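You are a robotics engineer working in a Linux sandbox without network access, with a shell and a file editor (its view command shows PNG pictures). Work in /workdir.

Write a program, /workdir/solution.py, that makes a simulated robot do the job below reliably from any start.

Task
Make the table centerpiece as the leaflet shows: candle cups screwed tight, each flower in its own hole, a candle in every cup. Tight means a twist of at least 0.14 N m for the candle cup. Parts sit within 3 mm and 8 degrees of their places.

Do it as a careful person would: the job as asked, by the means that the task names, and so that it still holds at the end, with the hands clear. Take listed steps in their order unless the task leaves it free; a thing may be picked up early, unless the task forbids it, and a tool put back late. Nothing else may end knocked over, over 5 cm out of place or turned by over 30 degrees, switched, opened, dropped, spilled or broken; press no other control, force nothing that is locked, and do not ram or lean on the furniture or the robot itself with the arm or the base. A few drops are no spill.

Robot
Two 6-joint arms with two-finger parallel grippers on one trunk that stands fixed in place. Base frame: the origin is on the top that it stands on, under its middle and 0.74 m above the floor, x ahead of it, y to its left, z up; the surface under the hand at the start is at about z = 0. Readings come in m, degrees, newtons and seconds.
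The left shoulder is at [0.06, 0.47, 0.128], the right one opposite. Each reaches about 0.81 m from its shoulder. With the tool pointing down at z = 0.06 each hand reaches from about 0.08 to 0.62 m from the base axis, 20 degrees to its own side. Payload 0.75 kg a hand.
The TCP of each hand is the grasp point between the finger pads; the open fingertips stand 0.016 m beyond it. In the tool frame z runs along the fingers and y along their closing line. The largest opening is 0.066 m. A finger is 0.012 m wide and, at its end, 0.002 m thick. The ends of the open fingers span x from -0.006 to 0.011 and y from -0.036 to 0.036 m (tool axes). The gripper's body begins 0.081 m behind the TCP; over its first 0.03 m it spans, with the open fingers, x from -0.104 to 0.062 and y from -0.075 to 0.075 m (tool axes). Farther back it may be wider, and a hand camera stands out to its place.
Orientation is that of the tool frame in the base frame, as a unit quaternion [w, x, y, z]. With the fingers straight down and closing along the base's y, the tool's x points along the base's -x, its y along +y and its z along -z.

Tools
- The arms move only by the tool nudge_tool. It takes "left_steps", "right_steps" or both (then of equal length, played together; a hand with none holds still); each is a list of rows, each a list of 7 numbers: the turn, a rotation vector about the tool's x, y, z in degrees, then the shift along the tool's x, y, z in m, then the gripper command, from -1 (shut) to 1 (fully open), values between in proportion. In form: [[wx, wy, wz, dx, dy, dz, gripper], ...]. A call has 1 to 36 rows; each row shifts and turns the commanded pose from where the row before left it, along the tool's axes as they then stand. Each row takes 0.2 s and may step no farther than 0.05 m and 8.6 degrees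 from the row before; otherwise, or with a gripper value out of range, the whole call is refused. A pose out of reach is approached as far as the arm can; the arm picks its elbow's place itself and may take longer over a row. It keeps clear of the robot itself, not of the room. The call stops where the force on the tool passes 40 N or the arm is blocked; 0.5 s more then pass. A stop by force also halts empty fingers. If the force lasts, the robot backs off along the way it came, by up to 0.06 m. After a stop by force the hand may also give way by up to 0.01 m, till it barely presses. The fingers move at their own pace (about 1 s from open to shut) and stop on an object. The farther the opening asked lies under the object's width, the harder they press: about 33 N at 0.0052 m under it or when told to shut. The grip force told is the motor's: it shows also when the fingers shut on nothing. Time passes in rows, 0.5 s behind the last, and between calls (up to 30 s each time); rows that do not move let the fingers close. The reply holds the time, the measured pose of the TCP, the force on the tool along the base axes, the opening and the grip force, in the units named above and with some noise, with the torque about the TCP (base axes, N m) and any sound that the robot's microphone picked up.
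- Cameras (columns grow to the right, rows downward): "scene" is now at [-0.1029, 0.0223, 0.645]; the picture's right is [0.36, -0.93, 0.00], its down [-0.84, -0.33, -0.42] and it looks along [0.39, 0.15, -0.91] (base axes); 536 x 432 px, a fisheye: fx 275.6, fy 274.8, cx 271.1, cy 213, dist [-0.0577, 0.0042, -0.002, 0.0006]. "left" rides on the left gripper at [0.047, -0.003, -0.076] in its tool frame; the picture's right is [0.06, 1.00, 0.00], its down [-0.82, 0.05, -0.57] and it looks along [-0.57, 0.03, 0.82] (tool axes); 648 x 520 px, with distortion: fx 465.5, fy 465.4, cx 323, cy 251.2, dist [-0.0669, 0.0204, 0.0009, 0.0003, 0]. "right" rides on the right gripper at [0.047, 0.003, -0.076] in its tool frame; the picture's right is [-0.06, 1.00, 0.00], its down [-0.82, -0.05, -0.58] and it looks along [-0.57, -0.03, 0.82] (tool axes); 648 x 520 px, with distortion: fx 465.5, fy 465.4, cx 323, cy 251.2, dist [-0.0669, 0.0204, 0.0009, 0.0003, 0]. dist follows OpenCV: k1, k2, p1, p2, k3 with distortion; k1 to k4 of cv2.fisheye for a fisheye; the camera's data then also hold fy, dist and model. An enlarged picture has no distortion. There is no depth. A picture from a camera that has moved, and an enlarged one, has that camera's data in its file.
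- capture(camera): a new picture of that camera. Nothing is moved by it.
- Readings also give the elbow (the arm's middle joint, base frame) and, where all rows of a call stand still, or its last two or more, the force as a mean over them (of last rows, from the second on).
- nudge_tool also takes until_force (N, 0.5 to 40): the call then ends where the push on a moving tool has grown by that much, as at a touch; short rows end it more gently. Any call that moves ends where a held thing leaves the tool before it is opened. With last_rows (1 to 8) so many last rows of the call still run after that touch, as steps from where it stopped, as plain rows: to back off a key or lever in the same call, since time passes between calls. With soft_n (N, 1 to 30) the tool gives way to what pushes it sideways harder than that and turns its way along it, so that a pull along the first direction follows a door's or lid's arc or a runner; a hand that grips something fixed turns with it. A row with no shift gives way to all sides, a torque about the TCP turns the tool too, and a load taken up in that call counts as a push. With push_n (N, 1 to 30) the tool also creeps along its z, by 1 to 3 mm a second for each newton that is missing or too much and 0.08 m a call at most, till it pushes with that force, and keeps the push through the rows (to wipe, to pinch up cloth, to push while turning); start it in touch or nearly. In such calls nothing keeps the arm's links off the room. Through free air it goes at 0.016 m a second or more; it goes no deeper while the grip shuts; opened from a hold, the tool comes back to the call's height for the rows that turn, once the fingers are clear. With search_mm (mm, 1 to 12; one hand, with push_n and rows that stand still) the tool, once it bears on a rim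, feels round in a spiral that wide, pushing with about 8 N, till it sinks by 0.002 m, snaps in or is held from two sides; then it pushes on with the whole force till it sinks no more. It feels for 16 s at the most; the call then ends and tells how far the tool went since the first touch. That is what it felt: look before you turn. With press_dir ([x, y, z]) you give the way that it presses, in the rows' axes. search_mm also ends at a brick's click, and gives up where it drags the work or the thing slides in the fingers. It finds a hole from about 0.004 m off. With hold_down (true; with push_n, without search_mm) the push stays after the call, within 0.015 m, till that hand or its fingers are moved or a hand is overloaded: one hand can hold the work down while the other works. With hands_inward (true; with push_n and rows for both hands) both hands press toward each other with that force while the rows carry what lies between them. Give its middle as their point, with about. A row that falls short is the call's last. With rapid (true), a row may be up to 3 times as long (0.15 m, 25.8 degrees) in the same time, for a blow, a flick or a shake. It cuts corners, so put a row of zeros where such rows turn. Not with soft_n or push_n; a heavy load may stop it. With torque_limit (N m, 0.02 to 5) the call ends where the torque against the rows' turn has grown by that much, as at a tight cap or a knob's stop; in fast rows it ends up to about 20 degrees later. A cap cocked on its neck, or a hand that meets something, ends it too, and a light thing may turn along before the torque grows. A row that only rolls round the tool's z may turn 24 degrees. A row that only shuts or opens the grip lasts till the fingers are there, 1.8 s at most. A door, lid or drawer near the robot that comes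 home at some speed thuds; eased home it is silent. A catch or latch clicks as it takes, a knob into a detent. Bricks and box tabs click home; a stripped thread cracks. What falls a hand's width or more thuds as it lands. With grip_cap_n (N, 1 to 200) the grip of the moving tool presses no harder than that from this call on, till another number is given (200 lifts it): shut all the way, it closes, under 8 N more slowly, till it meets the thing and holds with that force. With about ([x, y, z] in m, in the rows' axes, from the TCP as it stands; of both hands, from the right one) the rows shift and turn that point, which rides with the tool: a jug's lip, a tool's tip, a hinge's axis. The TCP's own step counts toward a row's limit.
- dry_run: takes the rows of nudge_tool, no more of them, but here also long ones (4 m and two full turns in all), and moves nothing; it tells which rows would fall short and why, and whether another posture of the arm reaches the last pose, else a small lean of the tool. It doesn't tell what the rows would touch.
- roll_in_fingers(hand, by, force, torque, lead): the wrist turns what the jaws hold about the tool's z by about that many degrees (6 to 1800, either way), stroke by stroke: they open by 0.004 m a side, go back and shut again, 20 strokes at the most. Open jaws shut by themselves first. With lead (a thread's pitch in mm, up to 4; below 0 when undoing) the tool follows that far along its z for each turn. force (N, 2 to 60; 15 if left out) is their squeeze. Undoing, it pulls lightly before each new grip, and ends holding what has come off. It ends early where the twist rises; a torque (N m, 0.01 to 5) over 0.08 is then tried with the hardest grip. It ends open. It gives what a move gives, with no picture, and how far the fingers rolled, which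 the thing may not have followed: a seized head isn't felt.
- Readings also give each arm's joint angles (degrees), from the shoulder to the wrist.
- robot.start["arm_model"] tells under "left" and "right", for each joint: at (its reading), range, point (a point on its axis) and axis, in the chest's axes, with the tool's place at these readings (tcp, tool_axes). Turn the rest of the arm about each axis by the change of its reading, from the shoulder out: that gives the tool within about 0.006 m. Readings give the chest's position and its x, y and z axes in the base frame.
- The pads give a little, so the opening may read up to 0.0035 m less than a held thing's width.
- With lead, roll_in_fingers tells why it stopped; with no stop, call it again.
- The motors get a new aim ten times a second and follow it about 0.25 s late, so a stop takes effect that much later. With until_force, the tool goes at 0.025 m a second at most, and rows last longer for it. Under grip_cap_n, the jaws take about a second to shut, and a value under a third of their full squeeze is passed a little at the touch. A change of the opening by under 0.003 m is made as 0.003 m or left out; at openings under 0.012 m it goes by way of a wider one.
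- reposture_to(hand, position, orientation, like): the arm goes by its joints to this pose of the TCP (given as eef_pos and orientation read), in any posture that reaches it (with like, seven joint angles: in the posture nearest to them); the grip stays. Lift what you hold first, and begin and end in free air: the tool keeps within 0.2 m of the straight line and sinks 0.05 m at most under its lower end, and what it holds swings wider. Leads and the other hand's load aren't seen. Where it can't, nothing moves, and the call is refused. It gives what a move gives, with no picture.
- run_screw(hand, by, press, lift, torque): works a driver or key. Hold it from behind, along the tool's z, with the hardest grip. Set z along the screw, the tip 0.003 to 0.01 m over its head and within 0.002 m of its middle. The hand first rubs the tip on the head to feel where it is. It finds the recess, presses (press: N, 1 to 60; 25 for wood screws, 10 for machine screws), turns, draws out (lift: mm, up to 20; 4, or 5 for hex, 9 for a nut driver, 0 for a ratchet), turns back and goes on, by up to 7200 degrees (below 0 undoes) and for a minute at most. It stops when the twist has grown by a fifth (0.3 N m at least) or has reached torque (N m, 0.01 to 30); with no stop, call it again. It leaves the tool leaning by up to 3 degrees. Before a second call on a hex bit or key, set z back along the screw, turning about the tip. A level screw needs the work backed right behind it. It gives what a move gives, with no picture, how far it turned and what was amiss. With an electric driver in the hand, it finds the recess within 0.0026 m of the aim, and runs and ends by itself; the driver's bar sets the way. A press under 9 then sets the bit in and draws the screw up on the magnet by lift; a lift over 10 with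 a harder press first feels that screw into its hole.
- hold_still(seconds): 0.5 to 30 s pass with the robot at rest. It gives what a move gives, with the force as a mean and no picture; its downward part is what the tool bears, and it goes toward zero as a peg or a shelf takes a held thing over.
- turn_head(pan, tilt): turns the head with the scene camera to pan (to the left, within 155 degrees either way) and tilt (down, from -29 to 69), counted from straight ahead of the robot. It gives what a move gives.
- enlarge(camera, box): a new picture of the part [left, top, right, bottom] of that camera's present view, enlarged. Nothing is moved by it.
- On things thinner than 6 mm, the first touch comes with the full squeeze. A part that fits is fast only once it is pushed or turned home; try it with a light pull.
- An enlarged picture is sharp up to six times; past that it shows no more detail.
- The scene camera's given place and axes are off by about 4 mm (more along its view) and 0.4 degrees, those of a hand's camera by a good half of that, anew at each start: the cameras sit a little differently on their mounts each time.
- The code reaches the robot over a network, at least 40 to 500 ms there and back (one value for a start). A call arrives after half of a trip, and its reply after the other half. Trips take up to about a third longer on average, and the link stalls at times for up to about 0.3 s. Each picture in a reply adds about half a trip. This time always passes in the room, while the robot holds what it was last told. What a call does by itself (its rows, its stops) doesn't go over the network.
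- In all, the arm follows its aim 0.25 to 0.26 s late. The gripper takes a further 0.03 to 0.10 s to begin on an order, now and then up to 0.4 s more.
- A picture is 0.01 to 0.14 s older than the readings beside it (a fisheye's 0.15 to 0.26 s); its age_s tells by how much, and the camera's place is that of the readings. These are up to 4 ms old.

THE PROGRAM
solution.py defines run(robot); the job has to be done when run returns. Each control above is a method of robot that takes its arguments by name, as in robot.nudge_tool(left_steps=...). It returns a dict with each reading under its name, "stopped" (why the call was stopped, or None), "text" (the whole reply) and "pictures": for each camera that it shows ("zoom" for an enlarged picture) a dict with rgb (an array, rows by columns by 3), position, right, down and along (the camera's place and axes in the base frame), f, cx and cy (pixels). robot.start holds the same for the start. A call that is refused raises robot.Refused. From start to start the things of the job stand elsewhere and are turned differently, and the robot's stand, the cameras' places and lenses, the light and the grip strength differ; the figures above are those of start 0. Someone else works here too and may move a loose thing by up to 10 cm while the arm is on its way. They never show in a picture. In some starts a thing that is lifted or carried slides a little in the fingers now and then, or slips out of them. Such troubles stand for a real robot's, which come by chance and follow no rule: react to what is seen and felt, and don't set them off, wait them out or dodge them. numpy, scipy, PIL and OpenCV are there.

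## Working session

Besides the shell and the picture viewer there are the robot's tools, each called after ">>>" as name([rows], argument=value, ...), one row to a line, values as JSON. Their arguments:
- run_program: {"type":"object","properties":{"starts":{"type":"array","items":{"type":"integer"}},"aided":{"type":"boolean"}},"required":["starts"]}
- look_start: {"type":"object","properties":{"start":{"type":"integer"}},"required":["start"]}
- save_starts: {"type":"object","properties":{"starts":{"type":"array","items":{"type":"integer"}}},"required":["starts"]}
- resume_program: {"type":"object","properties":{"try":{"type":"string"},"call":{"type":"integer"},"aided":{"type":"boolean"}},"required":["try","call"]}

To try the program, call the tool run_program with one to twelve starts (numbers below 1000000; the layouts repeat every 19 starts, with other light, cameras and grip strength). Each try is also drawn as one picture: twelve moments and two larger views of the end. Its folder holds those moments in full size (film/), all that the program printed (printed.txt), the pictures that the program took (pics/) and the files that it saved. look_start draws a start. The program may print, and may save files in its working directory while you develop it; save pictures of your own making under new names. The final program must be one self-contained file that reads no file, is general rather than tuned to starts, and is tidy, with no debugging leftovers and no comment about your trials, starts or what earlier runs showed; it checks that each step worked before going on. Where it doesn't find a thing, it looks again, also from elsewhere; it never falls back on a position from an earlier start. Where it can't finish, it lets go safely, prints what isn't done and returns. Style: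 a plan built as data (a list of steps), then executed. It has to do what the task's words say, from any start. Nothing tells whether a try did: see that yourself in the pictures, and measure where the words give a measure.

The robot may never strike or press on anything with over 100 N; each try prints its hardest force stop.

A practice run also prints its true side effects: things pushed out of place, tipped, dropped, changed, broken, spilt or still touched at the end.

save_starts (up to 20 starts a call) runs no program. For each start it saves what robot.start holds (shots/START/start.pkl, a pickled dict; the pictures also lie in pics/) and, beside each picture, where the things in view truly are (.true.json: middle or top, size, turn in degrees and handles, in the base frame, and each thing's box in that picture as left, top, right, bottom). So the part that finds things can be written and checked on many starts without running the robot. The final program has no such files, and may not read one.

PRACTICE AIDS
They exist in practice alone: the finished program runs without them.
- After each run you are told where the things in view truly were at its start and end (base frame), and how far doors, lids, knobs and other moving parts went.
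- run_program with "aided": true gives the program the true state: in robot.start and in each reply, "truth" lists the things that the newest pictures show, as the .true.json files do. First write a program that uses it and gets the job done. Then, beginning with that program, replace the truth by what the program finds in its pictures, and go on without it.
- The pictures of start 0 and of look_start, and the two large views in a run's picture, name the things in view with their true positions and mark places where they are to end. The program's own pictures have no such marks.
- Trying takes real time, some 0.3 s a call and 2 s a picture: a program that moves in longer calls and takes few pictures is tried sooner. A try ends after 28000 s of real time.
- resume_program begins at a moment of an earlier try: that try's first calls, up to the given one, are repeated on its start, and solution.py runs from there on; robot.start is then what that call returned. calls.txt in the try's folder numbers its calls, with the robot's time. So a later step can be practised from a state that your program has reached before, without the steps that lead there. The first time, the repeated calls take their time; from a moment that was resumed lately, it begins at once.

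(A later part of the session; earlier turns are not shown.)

```bash
cd /workdir && cat src/60_motion.py
```

```text
# ---------------------------------------------------------------- room to move

def box_gap(pose, half, balls):
    outside = np.abs(carry(invert(pose), balls[..., :3])) - half
    return length(np.maximum(outside, 0)) + np.minimum(outside.max(-1), 0) - balls[..., 3]


def ball_gap(balls, others):
    """For each of the balls, the gap to the nearest of the others."""
    a, b = balls[..., :3], others[..., :3]
    square = (a * a).sum(-1)[..., None] + (b * b).sum(-1)[..., None, :] - 2 * a @ np.swapaxes(b, -1, -2)
    return (np.sqrt(np.maximum(square, 0)) - others[..., None, :, 3]).min(-1) - balls[..., 3]


class Room:
    """What the arms have to keep clear of."""

    def __init__(self, arms):
        self.posts = [((0, 0), 0.052, 0.12), ((-0.01, 0), 0.04, 0.6), ((-0.05, 0), 0.1, (0.56, 0.8))]
        self.own_boxes = []
        for arm in arms:
            self.posts += [(arm.shoulder[:2], 0.11, 0.014), (arm.shoulder[:2], 0.068, 0.1),
                           (arm.shoulder[:2], 0.045, 0.17)]
            self.own_boxes.append((shift([arm.shoulder[0] - 0.13, arm.shoulder[1], 0]), np.array([0.07, 0.045, 0.085])))
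        self.unknown = [(shift([0.4, 0, 0]), np.array([0.4, 0.7, 0.14])), (shift([0.75, 0, 0]), np.array([0.19, 0.4, 0.32]))]
        self.racks, self.leaflet = [], []
        self.planter = None
        self.things = []

    def solids(self):
        planter = [] if self.planter is None else [
            (self.planter.pose @ shift(-UP * MOSS_HEIGHT), np.append(PLANTER_HALF, MOSS_HEIGHT + 0.002))]
        return self.own_boxes + self.unknown + self.racks + self.leaflet + planter

    def gaps(self, balls, without=(), floor=0.0, extra=None):
        """For each ball, the gap to the nearest surface."""
        x, y, z, radius = np.moveaxis(balls, -1, 0)
        gap = np.minimum(z - floor, np.minimum(0.78 - x, 0.7 - np.abs(y))) - radius
        for (centre_x, centre_y), width, height in self.posts:
            bottom, top = height if isinstance(height, tuple) else (-1, height)
            side, end = np.hypot(x - centre_x, y - centre_y) - width, np.maximum(z - top, bottom - z)
            outside = np.hypot(np.maximum(side, 0), np.maximum(end, 0)) + np.minimum(np.maximum(side, end), 0)
            gap = np.minimum(gap, outside - radius)
        for pose, half in self.solids():
            gap = np.minimum(gap, box_gap(pose, half, balls))
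        others = [thing.balls() for thing in self.things if not thing.holder and thing not in without]
        others = np.concatenate(others + [np.zeros((0, 4)) if extra is None else extra])
        low, high = balls[..., :3].reshape(-1, 3).min(0), balls[..., :3].reshape(-1, 3).max(0)
        others = others[((others[:, :3] > low - 0.13) & (others[:, :3] < high + 0.13)).all(1)]
        return np.minimum(gap, ball_gap(balls, others)) if len(others) else gap

    def ground(self, points):
        """The height of the surface under the points."""
        height = np.zeros(len(points))
        for pose, half in self.racks + [(self.planter.pose, np.append(PLANTER_HALF, MOSS_HEIGHT))]:
            height[(np.abs(carry(invert(pose), points)[:, :2]) < half[:2]).all(1)] = half[2]
        return height

    def is_fitting(self, picture, pixel, colour):
        """Whether the colour at the pixel is the planter's own: a brass disc, the bow or a wall."""
        pose = invert(self.planter.pose)
        spots = carry(pose, picture.at_height(pixel, np.arange(0, MOSS_HEIGHT + 0.001, 0.003)[:, None]))
        if colour == "amber":
            return length(STUDS - spots[-1]).min() < 0.012
        wall = np.abs((np.abs(spots[:, :2]) - PLANTER_HALF).max(1)) < 0.004
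        return (wall & ((colour == "wax") | (colour == "pink") & (np.abs(spots[:, 0]) < 0.03) & (spots[:, 1] < 0))).any()

    def in_sight(self, origins, points, without=()):
        """By how much the lines from the points toward the origins miss everything."""
        steps = points[..., None, :] + unit(origins - points)[..., None, :] * np.arange(0.024, 0.2, 0.012)[:, None]
        return self.gaps(np.concatenate([steps, 0 * steps[..., :1]], -1), without).min(-1)


# ---------------------------------------------------------------- moving and looking

class Body:
    """The robot's controls: moves that keep clear of the room, and pictures with true poses."""

    def __init__(self, robot):
        self.robot = robot
        self.arms = [Arm(side, robot.start) for side in ("left", "right")]
        self.room = Room(self.arms)
        self.scene_lens = robot.start["pictures"]["scene"]
        self.scene_error = np.eye(4)
        self.chance = np.random.default_rng(0)

    def other(self, arm):
        return self.arms[arm is self.arms[0]]

    def call(self, control, **arguments):
        try:
            reply = getattr(self.robot, control)(**arguments)
        except self.robot.Refused as refusal:
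            raise Setback(f"{control} was refused: {refusal}") from None
        if "left_eef_pos" in reply:
            for arm in self.arms:
                arm.read(reply)
        return reply

    def turn_head(self, pan, tilt):
        self.call("turn_head", pan=pan, tilt=tilt)
        self.scene_lens = self.call("capture", camera="scene")["pictures"]["scene"]

    def picture(self, arm=None, points=None):
        """A picture of the points (else of the whole view) by that arm's camera (else by the head's)."""
        lens = self.scene_lens if arm is None else arm.lens
        pose = camera_pose(lens) @ self.scene_error if arm is None else arm.pose @ arm.eye
        box = [0, 0, *lens["rgb"].shape[1::-1]] if points is None else lens_box(lens, pose, points)
        data = self.call("enlarge", camera="scene" if arm is None else arm.side, box=box)["pictures"]["zoom"]
        if arm is None:
            return Picture(data, camera_pose(data) @ self.scene_error)
        told = camera_pose(data) @ invert(arm.mount)
        picture = Picture(data, arm.corrected(told, arm.told_q) @ arm.eye)
        picture.told = told
        return picture

    def reset_aim(self, arm):
        """Makes the commanded pose known again; rows only count from it."""
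        x, y, z, w = Rotation.from_matrix(arm.told[:3, :3]).as_quat()
        aim, like = arm.told, np.insert(arm.told_q * arm.signs / DEG, 2, 0)
        try:
            reply = self.call("reposture_to", hand=arm.side, position=aim[:3, 3].tolist(),
                              orientation=[float(w), float(x), float(y), float(z)], like=like.tolist())
        except Setback:
            return
        arm.aim, arm.aim_known = aim, not reply["stopped"]

    def send(self, arm, aims, **options):
        """Commands these poses one after the other; gives why the robot stopped, if it did."""
        rows, last = [], arm.aim
        for aim in aims:
            step = to_vector(invert(last) @ aim)
            count = int(max(length(step[:3]) / (8.5 * DEG), length(step[3:]) / 0.049)) + 1
            for part in last @ from_vector(step * np.arange(1, count + 1)[:, None] / count):
                step = to_vector(invert(last) @ part)
                rows.append(([*(step[:3] / DEG).tolist(), *step[3:].tolist(), arm.grip], part))
                last = part
        for first in range(0, len(rows), 36):
            chunk = rows[first:first + 36]
            reply = self.call("nudge_tool", **{arm.side + "_steps": [row for row, _ in chunk]}, **options)
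            arm.aim = chunk[-1][1]
            if reply["stopped"] or np.abs(arm.lag()).max() > 7 * DEG:
                arm.aim, arm.aim_known = arm.told, False
                return reply["stopped"] or "the arm fell short of its aim"
        return None

    def follow(self, arm, path, far=False, **options):
        """Takes the joints along the path, leading each by the lag of its friction."""
        steps = np.diff(path, axis=0, prepend=arm.q[None])
        leads, lead, heading, run = [], arm.lag(), np.zeros(6), np.zeros(6)
        for q, step in zip(path, steps):
            new = np.where(np.abs(step) > 0.01 * DEG, np.sign(step), heading)
            run, heading = np.where(new == heading, run, 0) + np.abs(step), new
            edge = arm.expected_lag(q, heading * (1 if far else SURE_PLAY))
            lead = np.where((heading * (edge - lead) > 0) | (run > 4 * DEG), edge, lead)
            leads.append(lead)
        aims = invert(arm.told_to_true) @ arm.tool(path - arm.offset + np.array(leads))
        stopped = self.send(arm, aims if len(aims) == 1 else [*aims, aims[-1], aims[-1]], **options)
        if stopped:
            raise Setback(stopped)
        if arm.aim_known and far:
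            arm.learn_lag(heading, run > 2.5 * DEG)

    def set_grip(self, arm, opening, force=200):
        arm.grip = float(np.clip(2 * opening / FULL_OPENING - 1, -1, 1))
        self.send(arm, [arm.aim], grip_cap_n=force)

    def clearance(self, arm, q, opening=None, load=None, without=(), floor=0.0, alone=False):
        """The arm's least gap to the room and (unless alone) to the other arm as it stands."""
        other = self.other(arm)
        extra = None if alone else other.balls(other.q)
        return self.room.gaps(arm.balls(q, opening, load), without, floor, extra).min(-1)

    def leg(self, arm, start, end, step=0.04):
        """Joints along a straight line between two postures, a row apart."""
        poses = arm.tool(np.linspace(start, end, 13))
        moves = to_vector(invert(poses[:-1]) @ poses[1:])
        rows = max(length(moves[:, :3]).max() / (7.5 * DEG), length(moves[:, 3:]).max() / step)
        return np.linspace(start, end, int(12 * rows) + 2)[1:]

    def route(self, arm, goal):
        """Postures to pass on a clear way to the goal, or None."""
        start, floor = arm.q, 0.05
        ends = np.array([start, goal])
        end_gaps, end_points = self.clearance(arm, ends, floor=floor), arm.tool(ends)[:, :3, 3]

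        def free(a, b):
            q = np.linspace(a, b, int(np.abs((b - a) * [3, 3, 2, 1.5, 1.5, 1]).max() / (5 * DEG)) + 3)
            away = length(arm.tool(q)[:, None, :3, 3] - end_points)
            need = np.minimum((end_gaps - 0.003 + 0.25 * away).min(1), 0.022)
            return all((self.clearance(arm, q[part], floor=floor) >= need[part]).all()
                       for part in (slice(2, None, 5), slice(None)) if len(q[part]))

        if free(start, goal):
            return [goal]
        raised = []
        for q in ends:
            lifted, ok = arm.solve(shift(UP * np.array([0.05, 0.1, 0.16])[:, None]) @ arm.tool(q))
            backed = q + np.array([8, 16, 28])[:, None] * DEG * np.array([0, -1, 0.3, 0, 0, 0])
            ways = [way for way in (*lifted[ok], *backed[arm.allows(backed)]) if np.abs(way - q).max() < 60 * DEG]
            raised.append([q] + [way for way in ways if free(q, way)])
        pairs = sorted(itertools.product(*raised), key=lambda pair: travel(start, pair[0]) + travel(pair[1], goal))
        for a, b in pairs[1:16]:
            if free(a, b):
                return [a, b, goal]
        for spread in (15, 30, 50):
            vias = start + self.chance.uniform(0, 1, (150, 6)) * (goal - start)
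            vias += self.chance.normal([0, -0.7, 0, 0, 0, 0], 1, (150, 6)) * spread * DEG
            vias = vias[arm.allows(vias)]
            vias = vias[self.clearance(arm, vias, floor=floor) > 0.03] if len(vias) else vias
            for via in sorted(vias, key=lambda q: travel(start, q) + travel(q, goal))[:25]:
                a = next((q for q in raised[0] if free(q, via)), None)
                b = None if a is None else next((q for q in raised[1] if free(via, q)), None)
                if b is not None:
                    return [a, via, b, goal]
        return None

    def go(self, arm, goal):
        """Moves through free air to a posture."""
        if not arm.aim_known and self.clearance(arm, arm.q) > 0.02:
            self.reset_aim(arm)
        stops = self.route(arm, goal)
        if stops is None:
            raise Setback("no clear way for the " + arm.side + " arm")
        legs = [self.leg(arm, a, b) for a, b in zip([arm.q] + stops, stops) if np.abs(a - b).max() > 0.01 * DEG]
        if legs:
            self.follow(arm, np.concatenate([np.concatenate([leg, leg[-1:]]) for leg in legs])[:-1], far=True)
        if not arm.aim_known:
            self.reset_aim(arm)

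    def trace(self, arm, poses, **options):
        """Moves the tool through poses that lie close together."""
        path = np.unwrap([arm.q, *arm.solve(poses)[0]], axis=0)
        if np.abs(np.diff(path, axis=0)).max() > 30 * DEG:
            raise Setback("the " + arm.side + " arm cannot follow that line")
        self.follow(arm, path[1:], **options)

    def slide(self, arm, pose, step=0.012):
        """Moves the tool along a straight line to a pose close by."""
        move = to_vector(invert(arm.pose) @ pose)
        count = int(max(length(move[3:]) / step, length(move[:3]) / (6 * DEG))) + 1
        self.trace(arm, arm.pose @ from_vector(move * np.arange(1, count + 1)[:, None] / count))

    def settle(self, arm, pose, point=(0, 0, 0), across=0.9 * MM, lengthwise=1.5 * MM, axis=UP, tries=8):
        """Brings a point of the tool exactly to where it lies in that pose; gives whether it got there."""
        weights = np.eye(3) / across + np.outer(axis, axis) * (1 / lengthwise - 1 / across)
        for attempt in range(tries + 1):
            miss, tilt = carry(pose, point) - carry(arm.pose, point), to_vector(pose @ invert(arm.pose))[:3]
            if length(weights @ miss) < 1 and length(tilt) < 2.2 * DEG:
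                return True
            if attempt < tries:
                self.follow(arm, (arm.q + arm.fine_step(point, weights, miss, tilt))[None])
        return False

    def park(self, arm):
        """Takes the arm to the side, out of the head's view of the table and the other arm's way."""
        home = arm.solve(shift([arm.shoulder[0] + 0.2, arm.shoulder[1], 0.3]) @ turn(1, np.pi))[0]
        home[5] = np.clip(arm.q[5], -40 * DEG, 40 * DEG)
        if np.abs(arm.q - home)[:5].max() > 6 * DEG:
            self.go(arm, home)

    def viewpoints(self, arm, point, distances, leans):
        """Postures from which the hand camera looks at the point past its fingers, with the camera's places."""
        distance, lean, heading, roll = mesh(distances, leans, np.arange(0, 360, 30) * DEG, np.arange(0, 360, 30) * DEG)
        camera = (shift(point) @ turn(2, heading) @ turn(1, np.pi - lean) @ turn(2, roll)
                  @ shift(-UP * distance[:, None]) @ turn(0, -8 * DEG))
        q, ok = arm.solve(camera @ invert(arm.eye))
        return q[ok], camera[ok, :3, 3]


def travel(start, end):
    """A measure of the time that a move between two postures takes."""
    return length((end - start) * [1.6, 1.6, 1.2, 1, 1, 0.8])
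```

```bash
cd /workdir && cat src/50_seeing.py src/70_survey.py
```

```text
# ---------------------------------------------------------------- finding parts in pictures

def outline(shape, pose, picture, floor=-1.0):
    """For each piece of the part: spots on its outline, their pixels and their outward normals."""
    scale, hulls = picture.scale(carry(pose, shape.middle)), []
    for _, points in shape.pieces:
        points = carry(pose, points)
        pixels = picture.project(points)
        order = cv2.convexHull(pixels.astype(np.float32), returnPoints=False).ravel()
        sides = pixels[np.roll(order, -1)] - pixels[order]
        hulls.append((points[np.append(order, order[0])], pixels[order], unit(sides[:, ::-1] * [1, -1]),
                      np.append(0, np.cumsum(length(sides)))))
    for piece, (points, _, normals, arc) in enumerate(hulls):
        marks = np.arange(0, arc[-1], max(1.5 * MM * scale, arc[-1] / 300))
        spots = np.stack([np.interp(marks, arc, column) for column in points.T], 1)
        pixels, normals = picture.project(spots), normals[np.searchsorted(arc, marks, "right") - 1]
        free = picture.shows(spots, 3) & (spots[:, 2] > floor)
        for _, ring, outward, _ in hulls[:piece] + hulls[piece + 1:]:
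            free &= ((pixels[:, None] - ring) * outward).sum(-1).max(1) > MM * scale
        if free.any():
            yield piece, spots[free], pixels[free], normals[free]


def find_edges(picture, colour, pixels, normals, reach, band):
    """How far out from each pixel the colour ends (pixels), whether it clearly does, and whether it is missing."""
    steps = np.arange(-reach - band, reach + band) + 0.5
    lines = np.clip(pixels[:, None] + steps[:, None] * normals[:, None], 0, picture.size - 1)
    values = picture.sample(picture.colours[colour], lines)
    sums = np.cumsum(np.pad(np.where(values == 0, -1, values), ((0, 0), (1, 0))), 1) / band
    inner, outer = sums[:, band:-band] - sums[:, :-2 * band], sums[:, 2 * band:] - sums[:, band:-band]
    offsets, strength = np.arange(-reach, reach + 1), np.minimum(inner, -outer)
    rows, best = np.arange(len(pixels)), np.argmax(strength - 0.3 * np.abs(offsets) / reach, 1)
    return offsets[best] + 0.5 * band * (inner + outer)[rows, best], strength[rows, best] > 0.4, values[:, :reach].mean(1) < -0.6


def fit_part(shape, pose, pictures, doubt=(10 * MM, 10 * MM, 3 * MM), sway=(0.3, 0.3, 0.1), pivot=None, floor=-1.0):
    """The pose near that one whose outline lies on the edges in the pictures, and the share of it that does.

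    doubt and sway tell how far the pivot and the direction of the axis may differ along each axis;
    what lies below the floor is hidden.
    """
    pivot, first, swell = shape.middle if pivot is None else pivot, pose, np.zeros(3)
    for reach in MM * np.array([8, 6, 4, 3, 2, 2]):
        centre, rows, misses, weights, judged = carry(pose, pivot), [np.zeros((0, 9))], [[]], [[]], 1e-6
        for picture in pictures:
            scale = picture.scale(centre)
            for piece, spots, pixels, normals in outline(shape, pose, picture, floor):
                colour = shape.pieces[piece][0]
                miss, clear, missing = find_edges(picture, colour, pixels, normals, int(reach * scale) + 1,
                                                  int(1.2 * MM * scale) + 2)
                missing &= picture.sample(picture.colours["green"], pixels[None])[0] < 0
                slant = (normals * (picture.centre - pixels)).sum(1, keepdims=True) / picture.focus
                across = np.concatenate([normals, slant], 1) @ picture.pose[:3, :3].T
                rows.append(np.concatenate([np.cross(spots - centre, across), across, np.eye(3)[[piece] * len(spots)]], 1)[clear])
                misses.append(miss[clear] / scale)
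                weights.append(np.full(clear.sum(), 1 / ((0.3 if colour == "green" else 0.6) * MM + 0.4 / scale)))
                judged += np.where(clear, 1, np.where(missing, 1.5, 0.5)).sum()
        rows, misses, weights = (np.concatenate(parts) for parts in (rows, misses, weights))
        prior = np.eye(9)
        prior[:3, :3] = np.cross(np.eye(3), pose[:3, 2]).T
        spread = np.concatenate([sway, doubt, [0.6 * MM] * 3])
        wanted = np.concatenate([first[:3, 2] - pose[:3, 2], carry(first, pivot) - centre, np.zeros(3)])
        step = np.append(np.zeros(6), swell)
        for loose in (reach, reach / 2, reach / 3):
            trust = weights / np.sqrt(1 + ((rows @ step - misses) / loose) ** 2) ** 2 / 2
            step = np.linalg.lstsq(np.concatenate([rows * trust[:, None], prior / spread[:, None], [[*pose[:3, 2], *[0] * 6]]]),
                                   np.concatenate([misses * trust, wanted / spread, [0]]), rcond=None)[0]
        pose, swell = shift(centre) @ from_vector(step[:6]) @ shift(-centre) @ pose, step[6:]
    return pose, np.exp(-((rows[:, :6] @ step[:6] + rows[:, 6:] @ np.clip(swell, -MM, MM) - misses) / (1.8 * MM)) ** 2).sum() / judged


def likeness(shape, poses, picture, floors):
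    """For each pose, how well the part's balls cover their colours and no more of them."""
    centres = carry(poses, shape.balls[:, :3])
    pixels = picture.project(centres)
    scale = picture.focus / np.maximum((centres - picture.origin) @ picture.pose[:3, 2], 0.02)
    radii, spokes = shape.balls[:, 3] * scale, turn(2, np.arange(6) * 60 * DEG)[:, :2, 0]
    score = 0
    for ball, colour in enumerate(shape.ball_colours):
        rings = np.stack([0.65 * radii[:, ball], radii[:, ball] + 3.5 * MM * scale[:, ball]], 1)
        spots = pixels[:, ball, None] + (rings[:, :, None, None] * spokes).reshape(len(poses), 12, 2)
        values = picture.sample(picture.colours[colour], spots)
        covered = length(spots[:, :, None] - pixels[:, None]) < radii[:, None] * 1.1
        inner = values[:, :6] * ~covered[:, :6, (shape.ball_colours != colour) & (colour == "green")].any(-1)
        if colour != "green":
            inner = np.maximum(inner, np.minimum(picture.sample(picture.colours["green"], spots[:, :6]), 0))
        outer = np.maximum(values[:, 6:], 0) * ~covered[:, 6:].any(-1)
        score = score + (inner - 0.7 * outer).mean(1) * np.sqrt(shape.balls[ball, 3]) * (centres[:, ball, 2] > floors)
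    return score / np.sqrt(shape.balls[:, 3]).sum()


def seeds(picture, colour):
    """The middles of the patches of a colour that are as wide as a part, widest first, with their radii."""
    mask = morph(picture.colours[colour] > 0, cv2.MORPH_CLOSE, 1)
    if colour != "wax":
        span = min(11 * MM * picture.scale(picture.at_height(picture.size / 2, 0.03)), 45)
        mask |= morph(morph(mask, cv2.MORPH_OPEN, 2), cv2.MORPH_CLOSE, span) & morph(picture.colours["green"] > 0, cv2.MORPH_DILATE, 3)
    depth = cv2.GaussianBlur(cv2.distanceTransform(mask.astype(np.uint8), cv2.DIST_L2, 5), (0, 0), 1.5)
    pixels = np.argwhere((depth > 3) & (depth >= cv2.dilate(depth, np.ones((13, 13)))))[:, ::-1]
    spots = picture.at_height(pixels, 0.03)
    radii = depth[pixels[:, 1], pixels[:, 0]] * ((spots - picture.origin) @ picture.pose[:3, 2]) / picture.focus
    least, most = (6 * MM, 19 * MM) if colour == "wax" else (7 * MM, 32 * MM)
    return [(radius, pixel) for radius, pixel in zip(radii, pixels) if least < radius < most]


def explains(thing, picture, pixel, colour):
    """Whether the thing accounts for that colour at the pixel."""
    balls = thing.balls()[thing.shape.ball_colours == colour]
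    return (length(np.cross(balls[:, :3] - picture.origin, picture.rays(pixel))) < balls[:, 3] + 5 * MM).any()


def guess(shape, picture, pixel, pictures, room):
    """The part that fits best where the pixel looks, or None. An unusual way to lie needs more proof."""
    poses = shift(picture.at_height(pixel, shape.rest_heights[:, None])) @ shape.rests
    middles = carry(poses, shape.middle)
    ground = room.ground(middles)
    over, upright = shape.rest_levels - ground, poses[:, 2, 2] > 0.95
    sunk = upright & (np.abs(over + 0.023) < 0.003)
    possible = (np.abs(middles - TABLE_CENTRE)[:, :2] < TABLE_HALF - 0.04).all(1) & (sunk | (over > -0.005))
    possible &= room.gaps(np.pad(middles, ((0, 0), (0, 1))), room.things) > 4 * MM
    if shape is CANDLE:
        possible &= sunk | shape.rest_is_odd & (over < 0.005)
    if not possible.any():
        return None
    odd = np.where(sunk, 0, 0.12 * shape.rest_is_odd + np.clip(10 * over, 0, 0.3) + 0.2 * shape.rest_is_odd * (shape is CANDLE))
    poses, odd, floors = poses[possible], odd[possible], np.where(sunk, ground, -1)[possible]
    pictures = [other for other in pictures if other.shows(middles[possible], -20).any()]
    views = len({tuple(other.origin.round(2)) for other in pictures})
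    scores = sum(likeness(shape, poses, other, floors) for other in pictures) / len(pictures)
    ranks, fits = np.where(scores > 0.05, scores - odd / views ** 2, -np.inf), []
    index = np.argmax(np.where(odd < 0.01, ranks, ranks - 1))
    while len(fits) < 2 * views and np.isfinite(ranks[index]) and not (fits and fits[0].quality > 0.8):
        standing = odd[index] < 0.01 and poses[index, 2, 2] > 0.99
        pose, quality = fit_part(shape, poses[index], pictures, floor=floors[index],
                                 sway=(0.01, 0.01, 0.1) if standing else (0.3, 0.3, 0.1))
        fits.append(Thing(shape, pose, quality - odd[index] / views))
        ranks[(poses[:, :3, 2] @ poses[index, :3, 2] > 0.94) & (length(poses[:, :3, 3] - poses[index, :3, 3]) < 0.02)] = -np.inf
        index = np.argmax(ranks)
    return max(fits, key=lambda thing: thing.quality, default=None)


def recognise(pictures, room, known=(), shapes=SHAPES):
    """The parts that the pictures show besides the known ones."""
    found = []
    for colour in dict.fromkeys(shape.colour for shape in shapes):
        patches = [(radius, pixel, picture) for picture in pictures for radius, pixel in seeds(picture, colour)]
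        for _, pixel, picture in sorted(patches, key=lambda patch: -patch[0]):
            if room.is_fitting(picture, pixel, colour) or any(explains(thing, picture, pixel, colour) for thing in (*known, *found)):
                continue
            guesses = [guess(shape, picture, pixel, pictures, room) for shape in shapes if shape.colour == colour]
            best = max(filter(None, guesses), key=lambda thing: thing.quality, default=None)
            if best and best.quality > 0.3 and all(length(best.middle - thing.middle) > 0.02 for thing in (*known, *found)):
                found.append(best)
    return found


def fit_held(shape, hold, pictures):
    """A part in the fingers (it and the pictures in the tool's axes): its pose, the fit's quality, and whether
    that pose is sure. One picture is enough only to confirm that the part has neither slid nor swung."""
    x, z, swing = mesh(*[np.arange(-12, 13, 4) * MM] * 2, np.arange(-90, 91, 6) * DEG)
    poses = shift(np.stack([x, 0 * x, z], 1)) @ turn(1, swing) @ hold
    scores = sum(likeness(shape, poses, picture, -1) for picture in pictures) - 0.15 * np.abs(swing) - 6 * np.hypot(x, z)
    pivot = UP * np.clip(invert(hold)[2, 3], 0, shape.points[:, 2].max())
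    near, far = (fit_part(shape, pose, pictures, (2.5 * MM, MM, 2.5 * MM), (0.15, 0.06, 0.15), pivot)
                 for pose in (hold, poses[np.argmax(scores)]))
    best = far if far[1] > near[1] + 0.08 else near
    if len(pictures) > 1:
        return *best, True
    still = fit_part(shape, hold, pictures, (0.5 * MM, MM, 0.5 * MM), (0.008, 0.03, 0.008), pivot)
    if still[1] > best[1] - 0.1 and length(carry(still[0], pivot) - carry(hold, pivot)) < 2.5 * MM:
        return *still, True
    return *best, False


# ---------------------------------------------------------------- finding the racks and the leaflet

TABLE_CENTRE, TABLE_HALF, TABLE_STEP = np.array([0.36, 0, 0]), np.array([0.42, 0.66]), 0.003
RACK_HEIGHT = 0.032


def top_view(pictures, colour, height, room):
    """A colour's map as it lies at that height over the table; 0 where the planter hides it."""
    x, y = np.meshgrid(*[np.arange(-half, half + TABLE_STEP / 2, TABLE_STEP) for half in TABLE_HALF])
    points = TABLE_CENTRE + np.stack([x, y, 0 * x + height], -1)
    view = np.clip(sum(picture.sample(picture.colours[colour], picture.project(points)) for picture in pictures), -1, 1)
    for level in (height, MOSS_HEIGHT):
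        crossing = points + (pictures[0].origin - points) * (level - height) / (pictures[0].origin[2] - height)
        view[(np.abs(carry(invert(room.planter.pose), crossing)[..., :2]) < PLANTER_HALF + 0.004).all(-1)] = 0
    return view


def take_rectangle(view, half, angles):
    """The rectangle that the top view fills best: its pose and how well. It is wiped from the view."""
    size = int(length(np.array(view.shape)))
    inner = np.round(2 * half / TABLE_STEP).astype(int) // 2 * 2 + 1
    best = (-np.inf,)
    for angle in angles:
        warp = cv2.getRotationMatrix2D((view.shape[1] / 2, view.shape[0] / 2), angle, 1)
        warp[:, 2] += size / 2 - np.array(view.shape[::-1]) / 2
        turned = cv2.warpAffine(view, warp, (size, size))
        inside, wider = (cv2.boxFilter(turned, -1, tuple(sides.tolist()), normalize=False) for sides in (inner, inner + 6))
        _, score, _, spot = cv2.minMaxLoc((inside - 0.5 * (wider - inside)) / inner.prod())
        best = max(best, (score, angle, tuple(cv2.invertAffineTransform(warp) @ [*spot, 1])))
    score, angle, spot = best
    cv2.fillConvexPoly(view, np.round(cv2.boxPoints((spot, tuple((inner + 2.0).tolist()), angle))).astype(np.int32), 0)
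    return shift(TABLE_CENTRE + [*(np.array(spot) * TABLE_STEP - TABLE_HALF), 0]) @ turn(2, angle * DEG), score


def find_racks(pictures, room):
    """Boxes for the two flower racks and the candle rack."""
    wood = np.minimum(*[top_view(pictures, "wood", height, room) for height in (0, RACK_HEIGHT)])
    wood[(top_view(pictures, "wax", RACK_HEIGHT, room) > 0) & (wood < 0)] = -0.1
    racks = []
    for half in np.array([(0.088, 0.061), (0.088, 0.061), (0.083, 0.022)]):
        pose, score = take_rectangle(wood, half, np.arange(0.0, 180, 2))
        if score > 0.25:
            racks.append((pose, np.append(half, RACK_HEIGHT)))
    return racks


def find_leaflet(pictures, room):
    """A box for the leaflet, which leans back from its lower edge, or None."""
    paper = top_view(pictures, "wax", 0, room)
    paper[:, int((0.7 - TABLE_CENTRE[0] + TABLE_HALF[0]) / TABLE_STEP):] = 0
    paper = np.where(morph(morph(paper > 0, cv2.MORPH_CLOSE, 2), cv2.MORPH_OPEN, 5), 1, np.minimum(paper, 0)).astype(np.float32)
    front = paper - np.roll(paper, 9, 1)
    pose, score = take_rectangle(front / 2, np.array([0.0135, 0.21]), np.arange(-25.0, 26, 1))
    half = np.array([0.15, 0.22, 0.22])
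    return (pose @ shift([-0.0135, 0, 0]) @ turn(1, 25 * DEG) @ shift(half * [1, 0, 1]), half) if score > 0.3 else None

# ---------------------------------------------------------------- getting to know the place

def corners(centre, half):
    return centre + np.stack(mesh(*[(-1, 1)] * 3), 1) * half


class Surveyor(Body):
    """Finds the planter, calibrates the robot on it and keeps the map of the table."""

    def find_planter(self):
        for pan, tilt in ((0, 60), (12, 52), (-12, 66)):
            self.turn_head(pan, tilt)
            pose = rough_planter(self.picture(points=corners([0.3, 0, 0], [0.3, 0.42, 0])))
            if pose is not None:
                picture = self.picture(points=carry(pose, corners(0, [0.19, 0.1, 0])))
                rings = find_rings(picture, pose)
                if rings is not None:
                    self.room.planter = Planter(picture, pose, rings)
                    return picture, rings
        raise Setback("the planter was not found")

    def sight_planter(self, arm, count):
        """Looks at the planter from postures that differ as much as they can."""
        planter, options = self.room.planter, []
        for x in (-0.08, 0, 0.08):
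            options.append(self.viewpoints(arm, carry(planter.pose, [x, 0, 0]), (0.24, 0.33), DEG * np.array([15, 32, 48]))[0])
        options = self.chance.permutation(np.concatenate(options))[:500]
        options = options[(self.clearance(arm, options) > 0.03) & (arm.strain(options) < 0.5)]
        scaled, chosen = options * [2, 2, 2, 1.5, 1.5, 0.6], [0]
        for _ in range(min(count, len(options)) - 1):
            chosen.append(np.argmax(length(scaled[:, None] - scaled[chosen]).min(1)))
        left, found = list(options[chosen]), []
        while left:
            goal = left.pop(int(np.argmin(travel(arm.q, np.array(left)))))
            try:
                self.go(arm, goal)
            except Setback:
                continue
            picture = self.picture(arm)
            located = planter.locate(picture)
            if located is not None and len(located[1]) >= 40:
                found.append((picture, (picture.told, arm.told_q, located[0], located[1].mean(0))))
        self.park(arm)
        return found

    def get_ready(self):
        for arm in self.arms:
            self.reset_aim(arm)
            self.park(arm)
        picture, rings = self.find_planter()
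        planter, found = self.room.planter, {}
        for arm in self.arms:
            found[arm.side] = self.sight_planter(arm, 9)
            if len(found[arm.side]) < 6:
                found[arm.side] += self.sight_planter(arm, 9)
            if len(found[arm.side]) < 4:
                raise Setback("the " + arm.side + " camera could not be calibrated")
        sightings = {side: [sighting for _, sighting in views] for side, views in found.items()}
        planter.pose, misses = calibrate(self.arms, sightings, planter.pose)
        self.scene_error = invert(picture.pose) @ fit_camera(
            picture, carry(planter.pose, rings[0]), rings[1], picture.pose, np.array([0.4 * DEG] * 3 + [0.005] * 3))
        views = [view for side in found for view in found[side]]
        for view, sighting in views:
            view.pose = planter.pose @ sighting[2]
        note("calib", misses=misses, sightings=sightings, errors=[a.errors for a in self.arms], planter=planter.pose, scene=self.scene_error)
        self.map_table()
        self.find_bow([picture] + [view for view, _ in views])

    def find_bow(self, pictures):
        """Turns the planter's axes so that the bow lies toward -y."""
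        planter = self.room.planter
        for side in (None, 1, -1, 1, -1):
            if side is not None:
                wall = carry(planter.pose, [0, side * (PLANTER_HALF[1] + 0.008), -0.02])
                pictures += self.look_at(wall, 1, leans=(25, 40), facing=side * planter.pose[:3, 1])
            front, back = (np.max([planter.bare_wall(picture, wall) for picture in pictures], 0) for wall in (-1, 1))
            votes = [(wall[1] > 0.25 and wall[0] < 0.7) - 2 * (wall[0] > 0.9) for wall in np.array([front, back]).tolist()]
            say("bow", front, back, votes)
            if votes[0] != votes[1]:
                if votes[1] > votes[0]:
                    planter.turn_round()
                return
        raise Setback("the bow was not found")

    def track_planter(self):
        """Finds the planter again in the head's view; what is seated goes with it."""
        planter, before = self.room.planter, self.room.planter.pose
        if not planter.follow(self.picture(points=carry(before, corners(0, [0.21, 0.12, 0])))):
            pose = rough_planter(self.picture(points=corners([0.3, 0, 0], [0.3, 0.42, 0])))
            if pose is not None:
                planter.pose = pose @ turn(2, np.pi * (pose[:3, 0] @ before[:3, 0] < 0))
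                if not planter.follow(self.picture(points=carry(pose, corners(0, [0.21, 0.12, 0])))):
                    planter.pose = before if length(pose[:3, 3] - before[:3, 3]) < 0.02 else planter.pose
        self.carry_seated(before)

    def carry_seated(self, before):
        for thing in self.seated():
            thing.pose = self.room.planter.pose @ invert(before) @ thing.pose

    def seated(self):
        return [thing for thing in self.room.things if thing.seat]

    def loose(self, shape=None):
        return [thing for thing in self.room.things if not thing.seat and not thing.holder and shape in (None, thing.shape)]

    def map_table(self):
        """Maps the table anew from the head's view, with the arms out of the way."""
        room = self.room
        for arm in self.arms:
            self.park(arm)
        self.track_planter()
        tiles = [self.picture(points=corners([x, y, 0], [0.19, 0.23, 0])) for x in (0.14, 0.48) for y in (0.42, 0, -0.42)]
        leaflet = find_leaflet(tiles, room)
        room.racks, room.leaflet = find_racks(tiles, room), [leaflet] if leaflet else room.leaflet
        room.unknown = [] if room.leaflet else room.unknown[-1:]
        room.things = [thing for thing in room.things if thing.seat or thing.holder]
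        room.things += recognise(tiles, room, room.things)

    def look_at(self, point, count, arms=None, leans=(8, 22, 36), facing=None, half=0.07):
        """Up to that many pictures of the point by a hand camera, from directions well apart."""
        pictures, near = [], [thing for thing in self.room.things if length(thing.middle - point) < 0.03]
        for arm in sorted(arms or self.arms, key=lambda arm: length(arm.shoulder - point)):
            if arm.held or len(pictures) == count:
                continue
            q, eyes = self.viewpoints(arm, point, (0.22, 0.28), DEG * np.array(leans))
            if not len(q):
                continue
            costs = 3 * arm.strain(q) + 100 * np.clip(0.02 - self.room.in_sight(eyes, point, near), 0, 0.03)
            costs[self.clearance(arm, q, floor=0.05) < 0.015] = np.inf
            if facing is not None:
                costs[unit(eyes - point) @ facing < 0.33] = np.inf
            for _ in range(count + 2):
                apart = np.min([angle_between(eyes - point, seen.origin - point) for seen in pictures] or [np.ones(len(q))], 0)
                ranks = costs + 0.5 * travel(arm.q, q) + 12 * np.maximum(38 * DEG - apart, 0) + self.chance.uniform(0, 0.4, len(q))
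                best = np.argmin(np.where(apart > 15 * DEG, ranks, np.inf))
                if len(pictures) == count or not np.isfinite(costs[best]) or apart[best] <= 15 * DEG:
                    break
                costs[best] = np.inf
                if self.route(arm, q[best]) is not None:
                    self.go(arm, q[best])
                    pictures.append(self.picture(arm, corners(point, [half, half, 0.03])))
            if len(pictures) < count:
                self.park(arm)
        return pictures

    def study(self, thing, arm):
        """Looks closely at a part and mends the map round it; gives the part as it truly lies, and the pictures."""
        point, room = thing.middle, self.room
        self.park(self.other(arm))
        pictures = self.look_at(point, 2, [arm])
        if len(pictures) < 2:
            raise Setback("no good view of the " + thing.shape.name)
        old = self.loose()
        found = [new for new in recognise(pictures, room, self.seated())
                 if all(picture.shows(new.middle, 20) for picture in pictures)]
        for other in old:
            if other is thing or any(new.shape.colour == other.shape.colour and length(new.middle - other.middle) < 0.035 for new in found):
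                room.things.remove(other)
        room.things += found
        found = [new for new in found if new.shape is thing.shape and not new.seat]
        if not found:
            raise Setback("the " + thing.shape.name + " is not where it seemed to be")
        return min(found, key=lambda new: length(new.middle - point)), pictures

    def search(self, shape):
        """Looks for such a part with the hand cameras, first where the head cannot see."""
        x, y = mesh(np.arange(0.02, 0.7, 0.025), np.arange(-0.6, 0.61, 0.025))
        spots = np.stack([x, y, 0 * x], 1)
        spots[:, 2] = self.room.ground(spots) + 0.02
        spots = spots[self.room.gaps(np.pad(spots, ((0, 0), (0, 1)))) > 0.008]
        wanted = 1.0 + 30 * (self.room.in_sight(camera_pose(self.scene_lens)[:3, 3], spots) < 0.012)
        wanted *= self.chance.uniform(0.7, 1.3, len(spots))
        nearby = length(spots[:, None] - spots) < 0.09
        for _ in range(16):
            best = np.argmax(nearby @ wanted * (wanted > 0))
            for picture in self.look_at(spots[best], 1, half=0.16):
                wanted[picture.shows(spots, 30) & (self.room.in_sight(picture.origin, spots) > 0.012)] = 0
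                self.room.things += recognise([picture], self.room, self.seated() + self.loose(shape), [shape])
            wanted[nearby[best]] *= 0.2
            if self.loose(shape) or not wanted.any():
                return
```

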